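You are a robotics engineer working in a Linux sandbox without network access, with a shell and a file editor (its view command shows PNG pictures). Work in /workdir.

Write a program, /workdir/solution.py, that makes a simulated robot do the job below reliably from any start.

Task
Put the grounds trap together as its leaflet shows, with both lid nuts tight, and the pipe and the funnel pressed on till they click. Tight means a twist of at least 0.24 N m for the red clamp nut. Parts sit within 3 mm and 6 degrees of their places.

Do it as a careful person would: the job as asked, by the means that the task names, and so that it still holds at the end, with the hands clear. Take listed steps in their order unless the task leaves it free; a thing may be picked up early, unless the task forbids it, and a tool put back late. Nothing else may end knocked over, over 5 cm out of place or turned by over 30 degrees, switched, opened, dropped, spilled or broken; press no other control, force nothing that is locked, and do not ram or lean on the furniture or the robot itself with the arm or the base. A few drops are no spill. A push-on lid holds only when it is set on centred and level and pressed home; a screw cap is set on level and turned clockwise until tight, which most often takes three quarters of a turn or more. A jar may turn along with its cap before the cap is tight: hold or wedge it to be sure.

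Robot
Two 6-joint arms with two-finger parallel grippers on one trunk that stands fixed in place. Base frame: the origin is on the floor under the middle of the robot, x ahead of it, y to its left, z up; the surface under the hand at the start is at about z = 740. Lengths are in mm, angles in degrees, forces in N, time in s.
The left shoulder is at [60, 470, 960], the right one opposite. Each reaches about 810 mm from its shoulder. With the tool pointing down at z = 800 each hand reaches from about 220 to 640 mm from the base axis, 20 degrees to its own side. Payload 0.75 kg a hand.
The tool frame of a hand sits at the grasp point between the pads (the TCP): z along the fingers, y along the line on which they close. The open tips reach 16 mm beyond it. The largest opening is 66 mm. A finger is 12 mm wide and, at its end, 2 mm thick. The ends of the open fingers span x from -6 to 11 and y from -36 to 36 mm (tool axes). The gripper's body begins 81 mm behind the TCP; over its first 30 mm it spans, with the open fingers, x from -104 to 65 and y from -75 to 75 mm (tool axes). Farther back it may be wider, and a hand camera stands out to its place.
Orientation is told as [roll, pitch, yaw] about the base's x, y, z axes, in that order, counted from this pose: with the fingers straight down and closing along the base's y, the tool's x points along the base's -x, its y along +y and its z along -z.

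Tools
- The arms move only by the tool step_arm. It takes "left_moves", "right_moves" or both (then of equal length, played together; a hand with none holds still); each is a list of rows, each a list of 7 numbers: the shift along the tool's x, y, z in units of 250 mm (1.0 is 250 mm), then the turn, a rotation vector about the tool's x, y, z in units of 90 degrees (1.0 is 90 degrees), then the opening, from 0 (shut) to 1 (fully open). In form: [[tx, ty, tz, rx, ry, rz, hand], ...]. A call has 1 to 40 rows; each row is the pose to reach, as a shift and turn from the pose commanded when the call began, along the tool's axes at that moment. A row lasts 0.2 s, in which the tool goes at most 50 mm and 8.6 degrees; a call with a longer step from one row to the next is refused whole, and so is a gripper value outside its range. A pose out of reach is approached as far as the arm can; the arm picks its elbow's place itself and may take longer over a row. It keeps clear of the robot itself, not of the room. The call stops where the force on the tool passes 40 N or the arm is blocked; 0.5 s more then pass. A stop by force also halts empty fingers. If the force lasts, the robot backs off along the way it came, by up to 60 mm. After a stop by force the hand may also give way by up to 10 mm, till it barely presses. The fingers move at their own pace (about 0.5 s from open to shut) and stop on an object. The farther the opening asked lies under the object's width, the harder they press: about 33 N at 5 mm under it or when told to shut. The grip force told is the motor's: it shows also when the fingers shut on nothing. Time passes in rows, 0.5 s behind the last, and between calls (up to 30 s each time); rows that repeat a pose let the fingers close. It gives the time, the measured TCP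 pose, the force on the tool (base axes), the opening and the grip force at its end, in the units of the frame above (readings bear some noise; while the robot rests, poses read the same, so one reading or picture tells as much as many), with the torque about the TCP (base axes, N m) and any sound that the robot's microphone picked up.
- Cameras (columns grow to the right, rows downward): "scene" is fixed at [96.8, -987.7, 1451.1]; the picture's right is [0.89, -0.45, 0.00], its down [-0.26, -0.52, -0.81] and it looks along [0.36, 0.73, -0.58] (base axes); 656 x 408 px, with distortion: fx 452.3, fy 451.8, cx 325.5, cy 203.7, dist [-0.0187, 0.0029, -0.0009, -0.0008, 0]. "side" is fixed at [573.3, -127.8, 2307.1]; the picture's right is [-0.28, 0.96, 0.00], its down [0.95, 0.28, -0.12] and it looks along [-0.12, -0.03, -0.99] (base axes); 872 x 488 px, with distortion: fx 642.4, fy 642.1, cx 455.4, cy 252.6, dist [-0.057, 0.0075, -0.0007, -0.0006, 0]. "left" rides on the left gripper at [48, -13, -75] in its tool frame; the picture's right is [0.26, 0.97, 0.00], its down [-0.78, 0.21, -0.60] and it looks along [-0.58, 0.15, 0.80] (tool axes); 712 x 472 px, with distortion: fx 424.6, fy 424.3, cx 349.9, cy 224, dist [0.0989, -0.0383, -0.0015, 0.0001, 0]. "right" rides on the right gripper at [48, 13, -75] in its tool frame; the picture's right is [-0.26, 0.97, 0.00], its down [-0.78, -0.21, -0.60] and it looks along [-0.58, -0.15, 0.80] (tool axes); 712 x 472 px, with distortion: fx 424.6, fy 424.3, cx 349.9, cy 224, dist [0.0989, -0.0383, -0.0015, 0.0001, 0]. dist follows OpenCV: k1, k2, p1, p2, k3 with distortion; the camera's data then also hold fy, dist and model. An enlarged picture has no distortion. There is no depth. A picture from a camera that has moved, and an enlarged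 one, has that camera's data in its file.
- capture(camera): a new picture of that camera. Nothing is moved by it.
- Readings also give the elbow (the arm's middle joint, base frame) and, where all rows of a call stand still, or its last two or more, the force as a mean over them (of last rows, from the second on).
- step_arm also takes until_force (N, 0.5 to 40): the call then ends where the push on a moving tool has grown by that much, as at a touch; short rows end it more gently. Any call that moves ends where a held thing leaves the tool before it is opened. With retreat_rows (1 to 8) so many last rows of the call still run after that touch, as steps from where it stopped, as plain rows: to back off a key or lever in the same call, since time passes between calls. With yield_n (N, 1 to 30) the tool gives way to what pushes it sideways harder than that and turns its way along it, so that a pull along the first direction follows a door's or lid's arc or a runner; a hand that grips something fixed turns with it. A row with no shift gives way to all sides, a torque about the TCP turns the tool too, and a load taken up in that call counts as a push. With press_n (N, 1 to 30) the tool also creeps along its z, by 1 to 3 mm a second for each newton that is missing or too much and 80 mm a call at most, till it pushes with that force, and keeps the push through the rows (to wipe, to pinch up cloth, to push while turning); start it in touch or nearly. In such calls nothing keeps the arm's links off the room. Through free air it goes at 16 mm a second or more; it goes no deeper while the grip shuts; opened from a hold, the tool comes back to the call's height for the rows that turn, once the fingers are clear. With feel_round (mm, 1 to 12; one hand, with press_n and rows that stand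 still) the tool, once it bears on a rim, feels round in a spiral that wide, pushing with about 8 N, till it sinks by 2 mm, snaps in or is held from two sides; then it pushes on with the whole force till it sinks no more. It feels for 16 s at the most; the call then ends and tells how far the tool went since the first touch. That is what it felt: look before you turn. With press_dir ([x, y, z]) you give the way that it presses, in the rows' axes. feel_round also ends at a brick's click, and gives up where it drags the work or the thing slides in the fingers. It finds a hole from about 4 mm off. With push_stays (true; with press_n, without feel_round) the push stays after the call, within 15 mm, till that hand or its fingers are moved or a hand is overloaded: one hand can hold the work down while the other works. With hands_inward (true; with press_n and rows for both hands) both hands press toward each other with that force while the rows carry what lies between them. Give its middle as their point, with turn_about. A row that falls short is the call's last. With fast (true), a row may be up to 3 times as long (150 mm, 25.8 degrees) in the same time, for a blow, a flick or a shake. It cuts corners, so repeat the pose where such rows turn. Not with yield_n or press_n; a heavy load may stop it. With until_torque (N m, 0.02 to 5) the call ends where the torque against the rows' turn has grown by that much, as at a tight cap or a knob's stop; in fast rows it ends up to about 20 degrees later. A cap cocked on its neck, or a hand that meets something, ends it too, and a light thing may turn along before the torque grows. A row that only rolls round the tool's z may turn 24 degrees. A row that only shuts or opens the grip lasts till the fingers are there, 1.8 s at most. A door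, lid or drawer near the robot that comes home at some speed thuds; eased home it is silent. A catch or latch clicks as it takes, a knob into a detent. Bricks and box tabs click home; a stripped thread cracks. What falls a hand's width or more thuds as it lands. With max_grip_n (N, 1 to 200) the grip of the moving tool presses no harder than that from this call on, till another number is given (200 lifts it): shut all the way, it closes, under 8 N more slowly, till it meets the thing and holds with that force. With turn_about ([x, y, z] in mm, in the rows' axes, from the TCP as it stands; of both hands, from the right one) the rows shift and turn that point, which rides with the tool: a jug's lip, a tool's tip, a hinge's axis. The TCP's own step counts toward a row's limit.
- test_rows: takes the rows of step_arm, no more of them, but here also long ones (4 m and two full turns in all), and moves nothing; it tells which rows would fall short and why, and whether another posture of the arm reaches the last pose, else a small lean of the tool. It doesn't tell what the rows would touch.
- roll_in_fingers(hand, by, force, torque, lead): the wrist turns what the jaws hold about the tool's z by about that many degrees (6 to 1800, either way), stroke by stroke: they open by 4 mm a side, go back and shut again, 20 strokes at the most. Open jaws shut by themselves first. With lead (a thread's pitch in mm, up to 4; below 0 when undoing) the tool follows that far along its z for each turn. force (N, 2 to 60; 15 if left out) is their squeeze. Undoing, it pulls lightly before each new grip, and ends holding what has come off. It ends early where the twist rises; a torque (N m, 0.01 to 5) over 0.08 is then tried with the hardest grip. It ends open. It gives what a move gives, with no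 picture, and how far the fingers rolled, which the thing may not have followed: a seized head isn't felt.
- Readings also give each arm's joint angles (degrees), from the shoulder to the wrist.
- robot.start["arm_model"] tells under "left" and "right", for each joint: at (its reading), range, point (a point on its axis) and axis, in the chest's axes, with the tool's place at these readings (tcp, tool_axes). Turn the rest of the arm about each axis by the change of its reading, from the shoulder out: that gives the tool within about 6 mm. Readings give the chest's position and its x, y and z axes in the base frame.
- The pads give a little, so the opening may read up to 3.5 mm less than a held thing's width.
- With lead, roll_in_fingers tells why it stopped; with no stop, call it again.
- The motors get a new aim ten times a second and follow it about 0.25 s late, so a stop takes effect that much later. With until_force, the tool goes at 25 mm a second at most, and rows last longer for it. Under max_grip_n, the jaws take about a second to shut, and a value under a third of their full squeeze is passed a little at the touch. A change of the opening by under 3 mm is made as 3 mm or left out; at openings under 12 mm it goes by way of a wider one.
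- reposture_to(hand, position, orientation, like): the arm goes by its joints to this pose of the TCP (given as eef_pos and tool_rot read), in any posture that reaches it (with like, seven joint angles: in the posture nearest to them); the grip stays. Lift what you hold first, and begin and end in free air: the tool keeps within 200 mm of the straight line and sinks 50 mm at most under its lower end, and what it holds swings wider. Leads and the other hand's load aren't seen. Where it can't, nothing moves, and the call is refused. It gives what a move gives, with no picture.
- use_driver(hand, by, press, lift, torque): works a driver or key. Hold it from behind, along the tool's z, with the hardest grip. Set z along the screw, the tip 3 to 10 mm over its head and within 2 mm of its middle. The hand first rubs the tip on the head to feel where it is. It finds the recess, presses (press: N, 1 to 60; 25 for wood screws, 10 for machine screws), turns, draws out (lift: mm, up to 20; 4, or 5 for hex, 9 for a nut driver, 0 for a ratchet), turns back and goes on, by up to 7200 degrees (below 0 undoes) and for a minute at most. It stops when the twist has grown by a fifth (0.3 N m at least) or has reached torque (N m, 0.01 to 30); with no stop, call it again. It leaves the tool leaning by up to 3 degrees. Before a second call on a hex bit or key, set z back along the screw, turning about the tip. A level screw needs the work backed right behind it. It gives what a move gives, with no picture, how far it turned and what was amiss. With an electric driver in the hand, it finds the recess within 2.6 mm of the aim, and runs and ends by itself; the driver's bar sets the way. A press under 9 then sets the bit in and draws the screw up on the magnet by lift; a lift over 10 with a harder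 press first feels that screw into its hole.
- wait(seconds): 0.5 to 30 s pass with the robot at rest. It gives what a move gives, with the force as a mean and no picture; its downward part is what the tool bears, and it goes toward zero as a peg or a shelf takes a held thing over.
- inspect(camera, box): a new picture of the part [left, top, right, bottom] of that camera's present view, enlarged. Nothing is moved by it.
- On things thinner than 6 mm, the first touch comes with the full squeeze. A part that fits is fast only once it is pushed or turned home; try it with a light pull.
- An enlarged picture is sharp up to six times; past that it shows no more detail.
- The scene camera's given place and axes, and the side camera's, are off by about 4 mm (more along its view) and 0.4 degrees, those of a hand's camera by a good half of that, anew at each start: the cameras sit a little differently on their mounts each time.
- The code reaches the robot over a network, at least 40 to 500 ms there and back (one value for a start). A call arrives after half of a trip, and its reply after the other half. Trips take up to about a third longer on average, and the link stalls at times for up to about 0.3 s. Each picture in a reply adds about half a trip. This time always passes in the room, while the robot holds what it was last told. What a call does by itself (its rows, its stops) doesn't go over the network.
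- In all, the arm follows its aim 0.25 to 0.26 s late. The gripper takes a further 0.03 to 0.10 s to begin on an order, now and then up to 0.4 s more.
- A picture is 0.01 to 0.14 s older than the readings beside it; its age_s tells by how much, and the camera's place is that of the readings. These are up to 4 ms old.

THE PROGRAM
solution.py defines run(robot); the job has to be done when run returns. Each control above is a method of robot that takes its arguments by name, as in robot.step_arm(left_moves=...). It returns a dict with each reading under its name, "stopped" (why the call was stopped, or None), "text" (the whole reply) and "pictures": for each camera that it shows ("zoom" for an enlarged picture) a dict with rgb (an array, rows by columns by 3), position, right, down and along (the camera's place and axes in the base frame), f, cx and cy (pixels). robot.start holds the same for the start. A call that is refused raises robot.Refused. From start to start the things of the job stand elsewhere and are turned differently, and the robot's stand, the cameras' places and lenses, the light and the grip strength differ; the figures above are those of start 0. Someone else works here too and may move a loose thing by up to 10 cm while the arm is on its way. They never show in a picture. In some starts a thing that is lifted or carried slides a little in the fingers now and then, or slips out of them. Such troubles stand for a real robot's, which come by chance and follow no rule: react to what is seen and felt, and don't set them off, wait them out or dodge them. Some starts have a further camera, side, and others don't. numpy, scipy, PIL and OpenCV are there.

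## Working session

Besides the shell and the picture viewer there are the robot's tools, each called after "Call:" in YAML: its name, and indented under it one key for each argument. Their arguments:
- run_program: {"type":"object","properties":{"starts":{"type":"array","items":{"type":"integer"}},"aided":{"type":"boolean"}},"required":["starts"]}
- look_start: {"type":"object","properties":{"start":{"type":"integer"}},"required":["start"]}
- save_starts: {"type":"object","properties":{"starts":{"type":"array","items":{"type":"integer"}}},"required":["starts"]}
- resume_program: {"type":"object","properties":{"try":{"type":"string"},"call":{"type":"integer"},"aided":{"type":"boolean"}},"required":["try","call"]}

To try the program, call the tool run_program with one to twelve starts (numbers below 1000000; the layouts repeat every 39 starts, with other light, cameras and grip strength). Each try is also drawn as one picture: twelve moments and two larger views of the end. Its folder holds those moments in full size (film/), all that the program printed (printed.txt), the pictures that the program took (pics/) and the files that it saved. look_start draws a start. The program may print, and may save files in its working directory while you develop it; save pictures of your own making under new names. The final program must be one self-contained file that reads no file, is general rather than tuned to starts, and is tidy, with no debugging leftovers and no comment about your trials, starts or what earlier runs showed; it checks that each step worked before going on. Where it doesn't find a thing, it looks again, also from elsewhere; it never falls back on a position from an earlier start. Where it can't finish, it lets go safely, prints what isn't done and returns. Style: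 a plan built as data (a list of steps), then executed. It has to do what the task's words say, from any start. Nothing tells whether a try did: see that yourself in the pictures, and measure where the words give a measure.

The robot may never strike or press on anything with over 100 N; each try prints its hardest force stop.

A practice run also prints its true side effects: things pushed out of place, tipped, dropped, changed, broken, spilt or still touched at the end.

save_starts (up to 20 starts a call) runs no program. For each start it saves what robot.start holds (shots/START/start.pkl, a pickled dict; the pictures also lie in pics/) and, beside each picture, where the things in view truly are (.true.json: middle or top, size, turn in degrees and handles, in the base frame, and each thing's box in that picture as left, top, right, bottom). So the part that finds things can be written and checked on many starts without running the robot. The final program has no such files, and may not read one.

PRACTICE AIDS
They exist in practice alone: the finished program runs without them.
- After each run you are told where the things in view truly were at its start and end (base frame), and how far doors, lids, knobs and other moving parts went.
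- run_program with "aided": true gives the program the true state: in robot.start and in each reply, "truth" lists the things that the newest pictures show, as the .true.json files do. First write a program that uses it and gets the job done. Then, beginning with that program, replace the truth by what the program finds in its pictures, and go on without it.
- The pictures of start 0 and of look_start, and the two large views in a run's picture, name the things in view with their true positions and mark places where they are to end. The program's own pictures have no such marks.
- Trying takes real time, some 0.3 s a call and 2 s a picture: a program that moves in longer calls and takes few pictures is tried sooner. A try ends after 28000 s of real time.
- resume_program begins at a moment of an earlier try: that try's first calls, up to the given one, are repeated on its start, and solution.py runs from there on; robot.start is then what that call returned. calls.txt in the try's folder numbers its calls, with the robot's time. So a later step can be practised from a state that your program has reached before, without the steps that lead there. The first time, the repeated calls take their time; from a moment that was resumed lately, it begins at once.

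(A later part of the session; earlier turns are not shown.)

```bash
cd /workdir && cat src/d_vision.py src/e_belief.py
```

```text
# ----------------------------------------------------------------------------------------------
# Pictures, and the edges in them
# ----------------------------------------------------------------------------------------------

def camera_pose(picture):
    u, _, vt = np.linalg.svd(np.column_stack([picture['right'], picture['down'], picture['along']]))
    return pose(picture['position'], u @ vt)


class Lens:
    """A camera's projection; T is where it stands."""

    def __init__(self, picture, T):
        self.T = T
        self.height, self.width = picture['rgb'].shape[:2]
        self.f = np.array([picture['f'], picture.get('fy', picture['f'])], float)
        self.middle = np.array([picture['cx'], picture['cy']], float)
        self.dist = np.asarray(picture.get('dist', np.zeros(5)), float)

    def eye(self):
        return self.T[:3, 3]

    def pixels(self, local):
        """Pixels of points given in the camera's axes; far outside the picture if not in front."""
        xy = local[..., :2] / np.maximum(local[..., 2:], 1e-3)
        k1, k2, p1, p2, k3 = self.dist
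        x, y = xy[..., 0], xy[..., 1]
        r = np.minimum(x * x + y * y, 1.6)
        bent = np.stack([x * k + 2 * p1 * x * y + p2 * (r + 2 * x * x),
                         y * k + 2 * p2 * x * y + p1 * (r + 2 * y * y)], -1)
        return np.clip(bent * self.f + self.middle, -2e4, 2e4)

    def project(self, points):
        return self.pixels(apply(inv(self.T), points))

    def rays(self, pixels):
        flat_pixels = ((np.asarray(pixels, float) - self.middle) / self.f).reshape(-1, 1, 2)
        xy = cv2.undistortPoints(flat_pixels, np.eye(3), self.dist).reshape(-1, 2)
        return unit(np.c_[xy, np.ones(len(xy))] @ self.T[:3, :3].T)

    def on_plane(self, pixels, z):
        rays = self.rays(pixels)
        return self.eye() + rays * ((z - self.eye()[2]) / rays[:, 2:])

    def inside(self, pixels, margin=3):
        return ((pixels >= margin) & (pixels < (self.width - margin, self.height - margin))).all(-1)

    def shows(self, pixels):
        return self.inside(pixels)


class View(Lens):
    """A picture; locate() gives its camera's present pose and how that depends on the beliefs."""

    BINS = 8
    TONES = np.array([[1, 1, 1], [1.5, -1.5, 0], [0.9, 0.9, -1.8]], np.float32) / 3

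    def __init__(self, picture, locate):
        super().__init__(picture, locate()[0])
        self.rgb, self.locate, self.stale = picture['rgb'], locate, False
        self.free = np.ones((self.height, self.width), np.uint8)
        logs = np.log(self.rgb.astype(np.float32) + 25)
        self.tones = cv2.GaussianBlur(cv2.transform(logs, self.TONES), (0, 0), 0.6)
        steps = np.linalg.norm(self.tones[::3, 2:] - self.tones[::3, :-2], axis=2)
        self.grain = max(float(np.median(np.append(steps[steps > 0], 0))) / 2, 0.002)
        self._slopes = {}

    def refresh(self):
        self.T, self.J = self.locate()

    def sample(self, layer, pixels):
        u, v = np.rint(pixels[..., 0]).astype(int), np.rint(pixels[..., 1]).astype(int)
        return layer[np.clip(v, 0, self.height - 1), np.clip(u, 0, self.width - 1)]

    def shows(self, pixels):
        """Whether pixels lie in the picture and not on the robot."""
        return self.inside(pixels) & (self.sample(self.free, pixels) > 0)

    def blank(self, points, margin):
        """Leave out the convex hull of points (base frame), with a margin in pixels."""
        points = (points[:, None] + points[None]).reshape(-1, 3) / 2
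        local = apply(inv(self.T), points)
        if (local[:, 2] > 2).sum() > 2:
            hull = cv2.convexHull(np.rint(self.pixels(local[local[:, 2] > 2])).astype(np.int32))
            cv2.fillConvexPoly(self.free, hull, 0)
            cv2.polylines(self.free, [hull], True, 0, int(2 * min(margin, 100)) + 1)

    def slopes(self, blur):
        """For each edge direction, a map of how clearly such an edge lies within blur pixels."""
        if blur not in self._slopes:
            gx, gy = (cv2.Sobel(self.tones, cv2.CV_32F, *order, scale=1 / 8) for order in ((1, 0), (0, 1)))
            xx, yy, xy = (gx * gx).sum(2), (gy * gy).sum(2), (gx * gy).sum(2)
            a, b = cv2.blur(xx - yy, (3, 3)), cv2.blur(2 * xy, (3, 3))
            power = np.hypot(a, b)
            clear = power / (power + (3 * self.grain + 0.006) ** 2) * cv2.erode(self.free, np.ones((5, 5), np.uint8))
            direction = np.arctan2(b, a)
            disc = cv2.getStructuringElement(cv2.MORPH_ELLIPSE, (2 * blur + 1,) * 2)
            maps = []
            for k in range(self.BINS):
                agree = np.maximum(np.cos(direction - np.float32(2 * np.pi * k / self.BINS)), 0)
                near = cv2.dilate((clear * agree * agree * agree).astype(np.float32), disc)
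                maps.append(cv2.GaussianBlur(near, (0, 0), 0.6 * blur))
            maps = np.array(maps)
            self._slopes[blur] = maps - 0.7 * maps.mean(0)
        return self._slopes[blur]

    def sweep(self, pixels, normals, weights, span, blur):
        """How well edges agree with the picture as they are shifted by up to span steps of blur pixels."""
        maps = self.slopes(blur)
        bins = np.rint(np.arctan2(normals[:, 1], normals[:, 0]) / np.pi * self.BINS).astype(int) % self.BINS
        score = np.zeros((2 * span + 1, 2 * span + 1), np.float32)
        corners = np.rint(pixels).astype(int) - span * blur
        firsts = np.maximum(-(corners // blur), 0)
        for k, (u, v), (i, j), weight in zip(bins, corners.tolist(), firsts.tolist(), weights / weights.sum()):
            window = maps[k, v + j * blur:max(v + 2 * span * blur + 1, 0):blur,
                          u + i * blur:max(u + 2 * span * blur + 1, 0):blur]
            score[j:j + window.shape[0], i:i + window.shape[1]] += np.float32(weight) * window
        return score

    def crossings(self, pixels, normals, tones, reach, keep=5):
        """Offsets and clarity of the strongest edges on lines through pixels along normals.

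        An edge counts less where the picture changes against the expected tone.
        """
        offsets = np.arange(-int(reach) - 2, int(reach) + 3, dtype=float)
        along = np.c_[-normals[:, 1], normals[:, 0]]
        profile = 0
        for side in (-1.5, 0, 1.5):
            at = ((pixels + side * along)[:, None] + offsets[:, None] * normals[:, None]).astype(np.float32)
            profile = profile + cv2.remap(self.tones, at, None, cv2.INTER_CUBIC, borderMode=cv2.BORDER_REPLICATE)
        change = (profile[:, 2:] - profile[:, :-2]) / 6
        slope = np.linalg.norm(change, axis=2)
        left, peak, right = slope[:, :-2], slope[:, 1:-1], slope[:, 2:]
        places = offsets[2:-2] + np.clip(0.5 * (right - left) / np.maximum(2 * peak - left - right, 1e-9), -1, 1)
        clarity = peak ** 2 / (peak ** 2 + (2.5 * self.grain + 0.004) ** 2)
        clarity *= (peak > left) & (peak >= right) & (peak > 1.5 * self.grain)
        clarity *= self.shows(pixels[:, None] + places[..., None] * normals[:, None])
        clarity *= np.where((change[:, 1:-1] * tones[:, None]).sum(2) < -0.25 * peak, 0.25, 1)
        clarity *= 0.6 + 0.4 * peak / np.maximum(peak.max(1, keepdims=True), 1e-9)
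        best = np.argsort(-clarity, axis=1)[:, :keep]
        return np.take_along_axis(places, best, 1), np.take_along_axis(clarity, best, 1)


class Trace:
    """The edges of one body that one view should show, with screens standing in the way."""

    def __init__(self, view, body, screens=()):
        self.view, self.body = view, body
        eye = apply(inv(body.T), view.eye())
        marks = body.shape.edges(eye)
        points, tangents, inward, lengths = marks[:, :3], marks[:, 3:6], marks[:, 6:9], marks[:, 9]
        world = apply(body.T, points)
        pixels = view.project(world)
        index = np.flatnonzero(view.shows(pixels))
        index = index[~body.shape.hides(points[index], eye)]
        for other in screens:
            if other is not body and other.shape.may_hide(other.T, world[index], view.eye()):
                back = inv(other.T)
                index = index[~other.shape.hides(apply(back, world[index]), apply(back, view.eye()), 0.1)]
        ahead = view.project(apply(body.T, points[index] + 0.1 * tangents[index])) - pixels[index]
        scale = view.f[0] / np.linalg.norm(points[index] - eye, axis=1)
        stretch = np.linalg.norm(ahead, axis=1) / (0.1 * scale)
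        good = stretch > 0.15
        index = index[good]
        self.points, self.pixels, self.scale = points[index], pixels[index], scale[good]
        self.normals = unit(np.c_[ahead[good, 1], -ahead[good, 0]])
        self.lengths = np.minimum(lengths[index], 8) * stretch[good]
        self.seen = float(self.lengths.sum())
        self.centre = world[index].mean(0) if len(index) else body.T[:3, 3]
        across = view.project(apply(body.T, self.points + 0.1 * inward[index])) - self.pixels
        self.tones = np.sign(((across * self.normals).sum(1)).round(6))[:, None] * body.shape.tone
        self.noise = np.hypot(0.55, 0.22 * self.scale)

    def flow(self):
        """How the pixels move as the body shifts and turns about centre (points x 2 x 6)."""
        world = apply(self.body.T, self.points)
        here = self.view.project(world)
        shifts = np.stack([self.view.project(world + 0.05 * axis) - here for axis in (X, Y, Z)], 2) / 0.05
        return np.concatenate([shifts, np.radians(np.cross((world - self.centre)[:, None], shifts))], 2)

    def search(self, reach):
        """Find the picture's edges within reach (mm) of where the shape's edges lie."""
        self.reach = np.clip(reach * self.scale, 3, 60)
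        self.offsets, self.clarity = self.view.crossings(self.pixels, self.normals, self.tones, self.reach.max())
        self.levers = np.einsum('ni,nij->nj', self.normals, self.flow())

    def odds(self, narrow):
        """Each point's ways (pixels) to the edges that were found, and the odds that they are its own."""
        moved = ((self.view.project(apply(self.body.T, self.points)) - self.pixels) * self.normals).sum(1)
        ways = self.offsets - moved[:, None]
        width = np.maximum(self.reach * narrow, self.noise)
        return ways, self.clarity * np.exp(-0.5 * (ways / width[:, None]) ** 2)

    def pull(self, narrow):
        """Normal equations for the body's shift and turn as the camera sees them."""
        ways, odds = self.odds(narrow)
        total = odds.sum(1)
        weights = total / (total + 0.15) * self.lengths / 12 / self.noise ** 2
        way = (odds * ways).sum(1) / (total + 1e-9)
        return self.levers.T @ (self.levers * weights[:, None]), self.levers.T @ (weights * way)

    def match(self):
        """The share of the edges that the picture shows where they should be."""
        return float(self.odds(0.25)[1].max(1) @ self.lengths / self.seen)


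# ----------------------------------------------------------------------------------------------
# Beliefs: one Kalman filter over the poses of parts and cameras and the arms' errors
# ----------------------------------------------------------------------------------------------

def twists(point, axes=np.eye(3)):
    """Twists about the base's origin of unit shifts along axes and unit turns about them at point."""
    J = np.zeros((6, 6))
    J[:3, :3] = J[3:, 3:] = axes
    J[:3, 3:] = np.radians(np.cross(point, axes.T)).T
    return J


class Numbers:
    """Some numbers among the beliefs."""

    def __init__(self, beliefs, spread):
        self.value, self.spread = np.zeros(len(spread)), np.array(spread, float)
        beliefs.add(self, spread)

    def nudge(self, step):
        self.value = self.value + step


class Body:
    """A pose among the beliefs: of a fixed camera or a part, which may be in an arm's hand.

    It counts as seen where a view shows at least so many mm of its edges, and enough of them match.
    """

    least, enough = 40.0, 0.4

    def __init__(self, beliefs, shape=None):
        self.beliefs, self.shape, self.holder, self.pivot = beliefs, shape, None, np.zeros(3)
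        self.value = self.T = np.eye(4)
        beliefs.add(self, np.zeros(6))

    def put(self, T, spread, holder=None, pivot=(0, 0, 0)):
        """Start afresh at pose T; spread is the doubt in its shifts and its turns about pivot.

        With a holder, T and spread are in the axes of that arm's tool.
        """
        self.value, self.holder, self.pivot = T, holder, np.array(pivot, float)
        self.beliefs.reset(self, spread)
        self.refresh()

    def nudge(self, step):
        self.value = shifted(turned(self.value, step[3:], apply(self.value, self.pivot)), step[:3])

    def locate(self):
        """The pose in the base frame, and its twist for a change in each of the beliefs."""
        parent, J = self.holder.locate() if self.holder else (np.eye(4), self.beliefs.no_twist())
        T = parent @ self.value
        J[:, self.slot] = twists(apply(T, self.pivot), parent[:3, :3])
        return T, J

    def refresh(self):
        self.T, self.J = self.locate()


class Beliefs:
    """All that is estimated, with its covariance P, and the ways to correct it by pictures."""

    def __init__(self):
        self.blocks, self.P, self.moved = [], np.zeros((0, 0)), np.zeros(0)
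        self.chance = np.random.default_rng(0)

    def add(self, block, spread):
        block.slot = slice(len(self.P), len(self.P) + len(spread))
        self.blocks.append(block)
        self.P, self.moved = np.pad(self.P, (0, len(spread))), np.pad(self.moved, (0, len(spread)))
        self.reset(block, spread)

    def no_twist(self):
        return np.zeros((6, len(self.P)))

    def reset(self, block, spread, keep=0.0):
        """Keep only a share of what ties a block to the others, and add to its doubt."""
        self.P = self.P.copy()
        self.P[block.slot] *= keep
        self.P[:, block.slot] *= keep
        self.P[block.slot, block.slot] += np.diag(np.square(spread))

    def loosen(self, block, spread):
        self.reset(block, spread, 1.0)

    def save(self):
        return self.P, self.moved, [block.value for block in self.blocks]

    def restore(self, saved):
        self.P, self.moved, values = saved
        for block, value in zip(self.blocks, values):
            block.value = value

    @staticmethod
    def relative(J, other, point):
        """Shift and turn, about point, of one thing against another for a change in each belief."""
        return twists(-point) @ (J - other)

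    def doubt(self, body, other, point):
        """Standard deviation of body's shift and turn against other, about point."""
        G = self.relative(body.locate()[1], other.locate()[1], point)
        return np.sqrt(np.maximum(np.diag(G @ self.P @ G.T), 0))

    def _step(self, pulls, origin):
        """One Gauss-Newton step on pulls, with P as the covariance about origin; gives the surprise."""
        rows, Hs, gs = [], [], []
        for trace, (H, g) in pulls:
            sight = trace.centre - trace.view.eye()
            floor = np.diag(np.repeat([0.7, 0.15] if trace.view.stale else [0.12, 0.04], 3) ** 2)
            floor[:3, :3] += np.outer(sight, sight) * 0.002 ** 2
            soften = np.linalg.inv(np.eye(6) + H @ floor)
            rows.append(self.relative(trace.body.J, trace.view.J, trace.centre))
            Hs.append(soften @ H)
            gs.append(soften @ g)
        G, H, done = np.vstack(rows), block_diag(*Hs), self.moved - origin
        PG = self.P @ G.T
        gain = np.linalg.inv(np.eye(len(H)) + H @ G @ PG)
        strain = gain @ (np.concatenate(gs) + H @ G @ done)
        step = PG @ strain - done
        self.moved = self.moved + step
        for block in self.blocks:
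            block.nudge(step[block.slot])
        for item in {item for trace, _ in pulls for item in (trace.view, trace.body)}:
            item.refresh()
        self._gained = PG, gain @ H
        return float(strain @ G @ PG @ strain)

    def _fit(self, pairs, screens, reaches, origin):
        """Lay the bodies' edges on those of the views; gives the last traces and the surprise."""
        traces, surprise = [], 0.0
        for reach in reaches:
            traces = [trace for trace in (Trace(view, body, screens) for view, body in pairs) if trace.seen > 15]
            if not traces:
                return [], 0.0
            for trace in traces:
                trace.search(reach)
            for narrow in (0.6, 0.5, 0.4, 0.33, 0.25, 0.25):
                surprise = self._step([(trace, trace.pull(narrow)) for trace in traces], origin)
        PG, weight = self._gained
        self.P = self.P - PG @ ((weight + weight.T) / 2) @ PG.T
        return traces, surprise

    def _guesses(self, trace, count):
        """Likely shifts and turns of a body in a view, and the reach (mm) that a fit from them needs."""
        G = self.relative(trace.body.J, trace.view.J, trace.centre)
        cover = G @ self.P @ G.T + 1e-6 * np.eye(6)
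        some = np.arange(0, len(trace.points), len(trace.points) // 160 + 1)
        flow, scale = trace.flow()[some], float(np.median(trace.scale))
        slide = flow.mean(0)
        wander = slide @ cover @ slide.T
        bend = np.sqrt(np.einsum('nij,jk,nik->n', flow - slide, cover, flow - slide).mean())
        far = np.sqrt(np.linalg.eigvalsh(wander)[-1])
        if max(far, bend) < max(0.7 * scale, 1.2):
            return [np.zeros(6)], 2.5
        blur = int(np.clip(max(far / 5, bend / 4, scale * 0.7), 1, 8))
        span = int(min(3.2 * far, 220) / blur) + 2
        shifts = np.stack(np.meshgrid(*[np.arange(-span, span + 1) * blur] * 2), -1)
        follow = cover @ slide.T @ np.linalg.inv(wander)
        unlikely = np.einsum('abi,ij,abj->ab', shifts, np.linalg.inv(wander + blur ** 2 * np.eye(2)), shifts)
        shapes = self.chance.multivariate_normal(np.zeros(6), cover, int(np.clip(8 * (bend / blur) ** 2, 1, 60)))
        shapes[0], found = 0, []
        for twist in shapes - shapes @ (follow @ slide).T:
            moved = shifted(turned(trace.body.T, twist[3:], trace.centre), twist[:3])
            pixels = trace.view.project(apply(moved, trace.points[some]))
            score = trace.view.sweep(pixels, trace.normals[some], trace.lengths[some], span, blur) - 0.006 * unlikely
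            for _ in range(count):
                v, u = np.unravel_index(score.argmax(), score.shape)
                found.append((score[v, u], pixels + shifts[v, u] - trace.pixels[some]))
                score[max(v - 2, 0):v + 3, max(u - 2, 0):u + 3] = -np.inf
        ways = []
        for _, way in sorted(found, key=lambda entry: -entry[0]):
            if len(ways) < count and all(np.abs(way - other).mean() > 1.5 * blur for other in ways):
                ways.append(way)
        A = flow.reshape(-1, 6)
        solver = np.linalg.solve(A.T @ A + len(A) * 0.1 * blur ** 2 * np.linalg.inv(cover), A.T)
        return [solver @ way.ravel() for way in ways], float(np.clip(2.5 * blur / scale, 3, 12))

    def lock(self, view, body, screens, count=3):
        """Look for a body in a view, about where it is believed to be; gives the match if found, else 0."""
        for item in (view, body, *screens):
            item.refresh()
        trace = Trace(view, body, screens)
        if trace.seen < body.least:
            return 0.0
        start = best = self.save()
        merit, match = -np.inf, 0.0
        guesses, reach = self._guesses(trace, count)
        for twist in guesses:
            firm = np.diag([1e2] * 6)
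            self._step([(trace, (firm, firm @ twist))], start[1])
            for screen in screens:
                screen.refresh()
            traces, surprise = self._fit([(view, body)], screens, sorted({reach, 2.5, 1.2}, reverse=True), start[1])
            if traces and traces[0].seen >= body.least and surprise < 45:
                share = traces[0].match()
                if share > body.enough and share - 0.004 * surprise > merit:
                    merit, match, best = share - 0.004 * surprise, share, self.save()
            self.restore(start)
            view.refresh()
            body.refresh()
        self.restore(best)
        for item in (view, body, *screens):
            item.refresh()
        return match

    def observe(self, views, bodies, screens):
        """Correct the beliefs by the views; gives the match of each view and body that agree."""
        P, origin = self.P, self.moved
        matches = {(view, body): self.lock(view, body, screens) for body in bodies
                   for view in sorted(views, key=lambda view: -Trace(view, body, screens).seen)}
        matches = {pair: match for pair, match in matches.items() if match}
        if len(matches) > 1:
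            locked, self.P = self.save(), P
            if not self._fit(list(matches), screens, (2, 1.2), origin)[0]:
                self.restore(locked)
        for item in (*views, *screens):
            item.refresh()
        return matches
```

```bash
cd /workdir && cat src/f_kin.py src/g_arm.py
```

```text
# ----------------------------------------------------------------------------------------------
# Kinematics: waist, shoulder, elbow, forearm roll, wrist pitch, wrist roll
# ----------------------------------------------------------------------------------------------

class Linkage:
    """One arm's geometry; the left arm's mirrored joints are counted like the right arm's."""

    JOINTS = [0, 1, 3, 4, 5, 6]

    def __init__(self, model, chest):
        points = np.array(model['point'], float)
        side = np.sign(model['axis'][0][2])
        self.signs = np.array([side, 1, 1, side, 1, side])
        self.low, self.high = np.sort(np.array(model['range'])[self.JOINTS] * self.signs[:, None], 1).T
        self.shoulder = points[1] + np.round(chest, -1)
        upper = points[3] - points[1]
        self.upper, self.fore = norm(upper), norm(points[5] - points[3])
        self.hand = norm(np.array(model['tcp']) - points[5])
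        at = self.angles(model['at'])
        ahead = upper @ rot(Z * at[0])[:, 0]
        self.crook = np.degrees(np.arctan2(ahead, upper[2])) - at[1]

    def angles(self, readings):
        return np.array(readings, float)[self.JOINTS] * self.signs

    def chain(self, q):
        """Each joint's axis and a point on it, and the tool's pose."""
        waist = rot(Z * q[0])
        elbow = self.shoulder + self.upper * (waist @ rot(Y * (q[1] + self.crook)))[:, 2]
        forearm = waist @ rot(Y * (q[1] + q[2])) @ rot(Z * q[3])
        wrist = elbow + self.fore * forearm[:, 2]
        tool = forearm @ rot(Y * q[4]) @ rot(Z * q[5])
        axes = np.array([Z, waist[:, 1], waist[:, 1], forearm[:, 2], forearm[:, 1], tool[:, 2]])
        points = np.array([self.shoulder, self.shoulder, elbow, wrist, wrist, wrist])
        return axes, points, pose(wrist + self.hand * tool[:, 2], tool)

    def forward(self, q):
        return self.chain(q)[2]

    def jacobian(self, q):
        """The TCP's shift and the tool's turn (base axes) for a degree in each joint."""
        axes, points, T = self.chain(q)
        return np.c_[np.radians(np.cross(axes, T[:3, 3] - points)), axes].T

    def loads(self, q):
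        """The share of its greatest load by gravity that each joint bears."""
        upper, fore, roll, pitch = np.radians([q[..., 1] + self.crook, q[..., 1] + q[..., 2], q[..., 3], q[..., 4]])
        hand = np.cos(pitch) * np.sin(fore) + np.sin(pitch) * np.cos(roll) * np.cos(fore)
        elbow = np.sin(fore) + 0.2 * hand
        wrist = np.sin(pitch) * np.cos(fore) + np.cos(pitch) * np.cos(roll) * np.sin(fore)
        return np.moveaxis(np.array([0 * fore, 0.6 * np.sin(upper) + 0.4 * elbow, elbow,
                                     np.sin(pitch) * np.sin(roll) * np.sin(fore), wrist, 0 * fore]), 0, -1)

    def inverse(self, T):
        """Joint angles (elbow up, wrist bent down) of one pose or many, and the reach to spare."""
        R = T[..., :3, :3]
        wrist = T[..., :3, 3] - self.hand * R[..., 2] - self.shoulder
        out, span = np.hypot(wrist[..., 0], wrist[..., 1]), np.linalg.norm(wrist, axis=-1)
        waist = np.arctan2(wrist[..., 1], wrist[..., 0])
        bend = np.arccos(np.clip((span ** 2 - self.upper ** 2 - self.fore ** 2) / (2 * self.upper * self.fore), -1, 1))
        upper = np.arctan2(out, wrist[..., 2]) - np.arctan2(self.fore * np.sin(bend), self.upper + self.fore * np.cos(bend))
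        c, s, cf, sf = np.cos(waist), np.sin(waist), np.cos(upper + bend), np.sin(upper + bend)
        forearm = np.stack([np.stack([c * cf, s * cf, -sf], -1), np.stack([-s, c, 0 * c], -1),
                            np.stack([c * sf, s * sf, cf], -1)], -2)
        M = forearm @ R
        crook = np.radians(self.crook)
        q = np.stack([waist, upper - crook, bend + crook, np.arctan2(M[..., 1, 2], M[..., 0, 2]),
                      np.arccos(np.clip(M[..., 2, 2], -1, 1)), np.arctan2(M[..., 2, 1], -M[..., 2, 0])], -1)
        return np.degrees(q), self.upper + self.fore - span


# ----------------------------------------------------------------------------------------------
# An arm: where its hand truly is, and how to bring it to a pose in spite of its soft joints
# ----------------------------------------------------------------------------------------------

OPEN = 66.0


class Trouble(Exception):
    """Something didn't go as planned; the step may be tried again."""


class Missing(Trouble):
    """A part isn't where it was believed to be."""

    def __init__(self, part, why='is not where it was'):
        super().__init__(f'the {part.name} {why}')
        self.part = part


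def finger_shape(opening):
    """The outline of both fingers in the tool's axes."""
    shape = Shape((-1, 0, 0))
    for side in (-1, 1):
        y = side * opening / 2
        shape.line((-20.6, y + side * 5.5, -40), (-0.7, y, 15), 20, side * Y)
        shape.line((-0.7, y, 15), (9.5, y, 15), 6, -Z)
        shape.line((9.0, y + side * 2.4, 15), (18.1, y + side * 21.8, -30), 16, -Z)
    return shape


def corners_of(low, high):
    return np.array(list(itertools.product(*zip(low, high))), float)


def finger_hulls(opening):
    """Corners of convex pieces that cover the fingers, in the tool's axes."""
    blade = [(-0.7, 0, 15), (9.5, 0, 15), (9, 2.4, 15), (-26, 7, -55), (22.1, 30.4, -50), (30, 0, -52), (-26, 30, -55)]
    root = [(x, y, z) for x, z in ((33, -55), (29, -49), (-26, -55), (-20, -78), (26, -72)) for y in (1, 34)]
    return [(np.array(corners, float) + Y * opening / 2) * (1, side, 1) for side in (-1, 1) for corners in (blade, root)]


def body_hulls(side):
    """The same for the gripper's rail, its camera, the bracket opposite, and the wrist."""
    bracket = [(x, y, z) for x, z in ((-20, -135), (-70, -140), (-110, -119), (-96, -94), (-20, -113)) for y in (-23, 23)]
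    return [corners_of((-21, -75, -102), (21, 75, -76)), corners_of((25, -13 * side - 12, -96), (65, -13 * side + 12, -68)),
            np.array(bracket, float), corners_of((-34, -34, -235), (34, 34, -102))]


def scatter(hull, spacing):
    """Points on the lines between a hull's corners, about so far apart."""
    points = np.vstack([np.linspace(a, b, int(norm(a - b) / spacing) + 2) for a, b in itertools.combinations(hull, 2)])
    outer = np.abs(points @ ConvexHull(hull).equations[:, :3].T + ConvexHull(hull).equations[:, 3]).min(1) < 0.5
    return thinned(np.vstack([hull, points[outer]]), spacing)


class Friction:
    """How far each joint comes to rest from its aim, by its load and the way it last went."""

    def __init__(self):
        self.terms = np.array([[0, 0, 0.25, 0], [0, 1, 0.75, 0.6], [0, 0, 0.45, 0],
                               [0, 0, 0.25, 0], [0, 0, 0.25, 0], [0, 0, 0.25, 0]], float)
        self.P = np.tile(np.diag([0.3, 0.5, 0.1, 0.15]) ** 2, (6, 1, 1))

    @staticmethod
    def _features(loads, way):
        return np.stack([1 + 0 * loads, loads, -way + 0 * loads, -way * np.abs(loads)], -1)

    def offset(self, loads, way):
        return (self.terms * self._features(loads, way)).sum(-1)

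    def learn(self, loads, way, error):
        features = self._features(loads, way) * np.abs(way)[:, None]
        self.P[:, 0, 0] += 0.06 ** 2
        spread = np.einsum('jab,jb->ja', self.P, features)
        gain = spread / ((spread * features).sum(1) + 0.16 ** 2)[:, None]
        self.terms += gain * np.clip(error, -1, 1)[:, None]
        self.P -= gain[:, :, None] * spread[:, None]


class Arm:
    """One arm. Joint angles q are as the motors read; poses are where the fingers truly are."""

    ERRORS = [2.2] * 6 + [0, 0.6, 0.6, 0.25, 0.25, 0] + [0.8] * 3 + [0.25] * 3 + [1.2] * 3 + [0.12] * 3
    WOBBLE = [0.45] * 3 + [0.09] * 3
    STIFFNESS = np.array([2.5, 4.5, 5.5, 1.1, 2.8, 0.3])  # N m for a degree

    def __init__(self, robot, name, beliefs):
        start = robot.start
        self.robot, self.name, self.beliefs = robot, name, beliefs
        self.links, self.friction = Linkage(start['arm_model'][name], start['chest position']), Friction()
        self.side = np.sign(self.links.shoulder[1])
        self.errors, self.wobble = Numbers(beliefs, self.ERRORS), Numbers(beliefs, self.WOBBLE)
        self.q = self.links.angles(start[name + '_joint angles'])
        self.read(start)
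        self.commanded, self.in_step = self.links.forward(self.q), False
        self.asked, self.held, self.other, self.sounds = OPEN, None, None, ''
        self.parked = np.array([20 * self.side, -30, 90, 0, 110, 0])
        self.lens = Lens(start['pictures'][name], np.eye(4))
        self.told_mount = inv(self.links.forward(self.q)) @ camera_pose(start['pictures'][name])
        self.mount = self.measure_mount(start['pictures'][name])
        self.finger_points = np.vstack([scatter(hull, 7) for hull in finger_hulls(0)[2:]])
        self.body_points = np.vstack([scatter(hull, 14) for hull in body_hulls(self.side)])

    def measure_mount(self, picture):
        """The camera's pose on the tool, from where it sees its own fingers."""
        beliefs = Beliefs()
        camera, fingers = Body(beliefs), Body(beliefs, finger_shape(self.opening))
        camera.put(self.told_mount, [3.5] * 3 + [0.25] * 3)
        beliefs.lock(View(picture, camera.locate), fingers, ())
        return camera.value

    def read(self, reply):
        """Take over a reply's readings."""
        turn = Rotation.from_euler('xyz', reply[self.name + '_tool_rot'], degrees=True).as_matrix()
        self._moved_to(self.links.angles(reply[self.name + '_joint angles']), 0.04,
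                       pose(reply[self.name + '_eef_pos'], turn @ DOWN))
        self.reply, self.opening = reply, reply[self.name + '_opening']
        self.force, self.torque = np.array(reply[self.name + '_force']), np.array(reply[self.name + '_torque'])

    def read_picture(self, picture):
        """Take over the pose that a picture of this arm's camera was made from; the joints creep at rest."""
        self._moved_to(self.q, 1.0, camera_pose(picture) @ inv(self.told_mount))

    def _moved_to(self, q, spread, T):
        """Joint angles and the tool's pose together are finer than either."""
        miss = np.r_[gap(self.links.forward(q), T)]
        J, weights = self.links.jacobian(q), np.repeat([0.15, 0.05], 3) ** -2.0
        q = q + np.linalg.solve(J.T @ (J * weights[:, None]) + np.eye(6) / spread ** 2, J.T @ (weights * miss))
        keep = np.exp(-np.abs(q - self.q).max() / 20)
        self.q, self.wobble.value = q, self.wobble.value * keep
        self.beliefs.reset(self.wobble, self.wobble.spread * np.sqrt(1 - keep ** 2), keep)

    def _corrections(self):
        offsets, sag, tool, base = self.errors.value.reshape(4, 6)
        lean = rot(base[3:])
        return (offsets, sag, pose(tool[:3], rot(tool[3:])),
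                pose(base[:3] + self.links.shoulder - lean @ self.links.shoulder, lean))

    def _true_chain(self, q):
        offsets, sag, tool, base = self._corrections()
        loads = self.links.loads(q)
        axes, points, T = self.links.chain(q + offsets + sag * loads)
        T = base @ T @ tool
        return loads, axes, points, pose(T[:3, 3] + self.wobble.value[:3], rot(self.wobble.value[3:]) @ T[:3, :3])

    def locate(self, q=None):
        """The tool's true pose at joint angles q, and its twist for a change in each belief."""
        loads, axes, points, T = self._true_chain(self.q if q is None else q)
        joints, J = np.c_[np.radians(np.cross(points, axes)), axes].T, self.beliefs.no_twist()
        J[:, self.errors.slot] = np.hstack([joints, joints * loads, twists(T[:3, 3], T[:3, :3]), twists(points[0])])
        J[:, self.wobble.slot] = twists(T[:3, 3])
        return T, J

    def tool(self, q=None):
        return self._true_chain(self.q if q is None else q)[-1]

    def locate_camera(self, q):
        T, J = self.locate(q)
        return T @ self.mount, J

    def joints_for(self, T):
        """Joint angles for one true pose or many, and the reach to spare (below 0: out of reach)."""
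        offsets, sag, tool, base = self._corrections()
        T = np.array(T)
        T[..., :3, 3] -= self.wobble.value[:3]
        T[..., :3, :3] = rot(-self.wobble.value[3:]) @ T[..., :3, :3]
        q, spare = self.links.inverse(inv(base) @ T @ inv(tool))
        q = q - offsets - sag * self.links.loads(q - offsets)
        q[..., 5] = wrap(q[..., 5])
        room = np.minimum(q - self.links.low, self.links.high - q).min(-1) - 5
        room = np.minimum(room, np.minimum(q[..., 4] - 15, 110 - np.abs(q[..., 3])))
        return q, np.minimum(np.minimum(spare - 3, 10 * room), 10 * (q[..., 2] - self.links.crook - 9))

    def hand_points(self, opening):
        """Points all over the hand, in the tool's axes."""
        finger = self.finger_points + Y * opening / 2
        return np.vstack([finger, finger * (1, -1, 1), self.body_points])

    def balls(self, q):
        """Centres and radii of balls that cover the arm and its hand."""
        _, points, T = self.links.chain(q + self.errors.value[:6])
        hand = [(0, 0, -15), (0, -40, -75), (0, 40, -75), (45, 0, -90), (-70, 0, -115), (0, 0, -150)]
        centres = np.vstack([np.linspace(points[0], points[2], 6), np.linspace(points[2], points[3], 6), apply(T, hand)])
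        return centres, np.array([60] * 7 + [50] * 5 + [45, 55, 55, 40, 50, 60], float)

    def call(self, control, **arguments):
        reply = control(**arguments)
        self.sounds += str(reply.get('heard', ''))
        for arm in (self, self.other):
            arm.read(reply)

    def command(self, poses, **options):
        """One call, with a row for each pose; gives the robot's reason if it stopped."""
        path, steps = [self.commanded, *poses], inv(self.commanded) @ np.array(poses)
        rows = [np.r_[step[:3, 3] / 250, rotvec(step) / 90, self.asked / OPEN].tolist() for step in steps]
        self.call(self.robot.step_arm, **{self.name + '_moves': rows}, **options)
        stopped = self.reply['stopped'] or ('out of reach' if 'out of reach' in self.reply['text'] else None)
        self.commanded = path[-1]
        if stopped or 'press_n' in options:
            self.commanded = self._on_line(path) if stopped and 'line' in stopped else self.links.forward(self.q)
            self.in_step = False
        if self.held and self.asked == 0 and self.opening < self.held.width - 7:
            part, self.held = self.held, None
            part.rest(part.locate()[0], 0)
            raise Missing(part, 'slipped out of the fingers')
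        return stopped

    def send(self, aims, **options):
        """Command the aims (joint angles), a row or more for each."""
        poses = [self.commanded]
        for aim in aims:
            last, T = poses[-1], self.links.forward(aim)
            shift, turn = gap(last, T)
            count = int(max(norm(shift) / 48, norm(turn) / 8.3) / (2.5 if options.get('fast') else 1)) + 1
            poses += [between(last, T, (k + 1) / count) for k in range(count)]
        while len(poses) > 1:
            some = list(itertools.takewhile(lambda T: norm(gap(poses[0], T)[1]) < 170, poses[1:41]))
            stopped = self.command(some, **options)
            if stopped:
                return stopped
            poses = poses[len(some):]
        return None

    def _on_line(self, poses):
        """The pose along a commanded path that lies nearest to the measured one."""
        here = self.links.forward(self.q)[:3, 3]
        options = [between(a, b, share) for a, b in zip(poses, poses[1:]) for share in np.linspace(0, 1, 5)]
        return min(options, key=lambda T: norm(T[:3, 3] - here))

    def resync(self):
        """In free air, make the robot's commanded pose known again after a stop."""
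        if not self.in_step:
            T = self.links.forward(self.q - self.friction.offset(self.links.loads(self.q), 0))
            angles = Rotation.from_matrix(T[:3, :3] @ DOWN).as_euler('xyz', degrees=True)
            self.call(self.robot.reposture_to, hand=self.name, position=T[:3, 3].tolist(),
                      orientation=angles.tolist(), like=list(self.reply[self.name + '_joint angles']))
            self.commanded, self.in_step = T, True

    def strain(self, q, force):
        """How far the aims have to lie beyond joint angles q for the TCP to exert a force."""
        return np.degrees(np.asarray(force) @ self.links.jacobian(q)[:3]) / 1000 / self.STIFFNESS

    def follow(self, path, free=True, forces=None, **options):
        """Lead the joints along a path of readings. In free air, they end at ease and teach their friction."""
        aims, last, way = [], self.q, np.zeros(6)
        for q in path:
            moves = np.abs(q - last) > 0.06
            way, last = np.where(moves, np.sign(q - last), way), np.where(moves, q, last)
            aims.append(q - self.friction.offset(self.links.loads(q), way))
        if forces is not None:
            aims = [aim + self.strain(q, force) for aim, q, force in zip(aims, path, forces)]
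        loads = self.links.loads(path[-1])
        ease = [path[-1] - self.friction.offset(loads, 0)] * free
        stopped = self.send(aims + [aims[-1]] * 2 + ease, **options)
        if free and not stopped and np.abs(self.q - path[-1]).max() > 4:
            self.in_step, stopped = False, 'it did not follow'
        if free and not stopped:
            self.friction.learn(loads, way, self.q - path[-1])
        return stopped

    def path_to(self, goal, step):
        """Joint angles along the straight way of the tool to a pose, about step mm apart."""
        here = self.tool()
        shift, turn = gap(here, goal)
        count = int(max(norm(shift), 5 * norm(turn)) / step) + 1
        path, spare = self.joints_for([between(here, goal, (k + 1) / count) for k in range(count)])
        if spare.min() < -25 or np.abs(np.diff(np.vstack([self.q, path]), axis=0)).max() > 60:
            raise Trouble(f'the {self.name} arm cannot reach that far')
        return path

    def move(self, goal, step=20, tolerance=np.inf, points=((0, 0, 0),)):
        """Go straight to a pose through free air, and correct till points of the tool are within tolerance."""
        for tries in range(8):
            stopped = self.follow(self.path_to(goal, step))
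            if stopped:
                raise Trouble(f'the {self.name} arm was stopped: {stopped}')
            misses = (apply(goal, points) - apply(self.tool(), points)) * (1, 1, 0.4)
            if np.linalg.norm(misses, axis=1).max() < tolerance * (1 + tries / 6):
                break

    def feel(self, goal, step, force):
        """Go straight toward a pose till something pushes back; tells whether anything did."""
        return bool(self.follow(self.path_to(goal, step), free=False, until_force=force))

    def push(self, limit, give):
        """Push straight down, harder and harder, till something snaps or the tool has sunk by give."""
        start, height, exerted, self.sounds = self.q, self.tool()[2, 3], np.zeros(3), ''
        way = np.sign(self.strain(start, -Z).round(2))
        for wanted in (*range(8, limit, 4), limit, limit):
            exerted += np.clip(self.force - Z * wanted, -8, 8) * (0.5, 0.5, 0.8)
            aim = start + self.strain(start, exerted) - self.friction.offset(self.links.loads(start), way)
            if self.send([aim] * 2) or 'snap' in self.sounds or height - self.tool()[2, 3] > give:
                break
        self.ease()
        return 'snap' in self.sounds

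    def stay(self, rows=2, **options):
        """Hold the commanded pose for some rows."""
        return self.command([self.commanded] * rows, **options)

    def ease(self):
        """Stop pushing, and stay put."""
        self.send([self.q - self.friction.offset(self.links.loads(self.q), 0)])

    def grip(self, opening):
        self.asked = float(np.clip(opening, 0, OPEN))
        self.stay()
```

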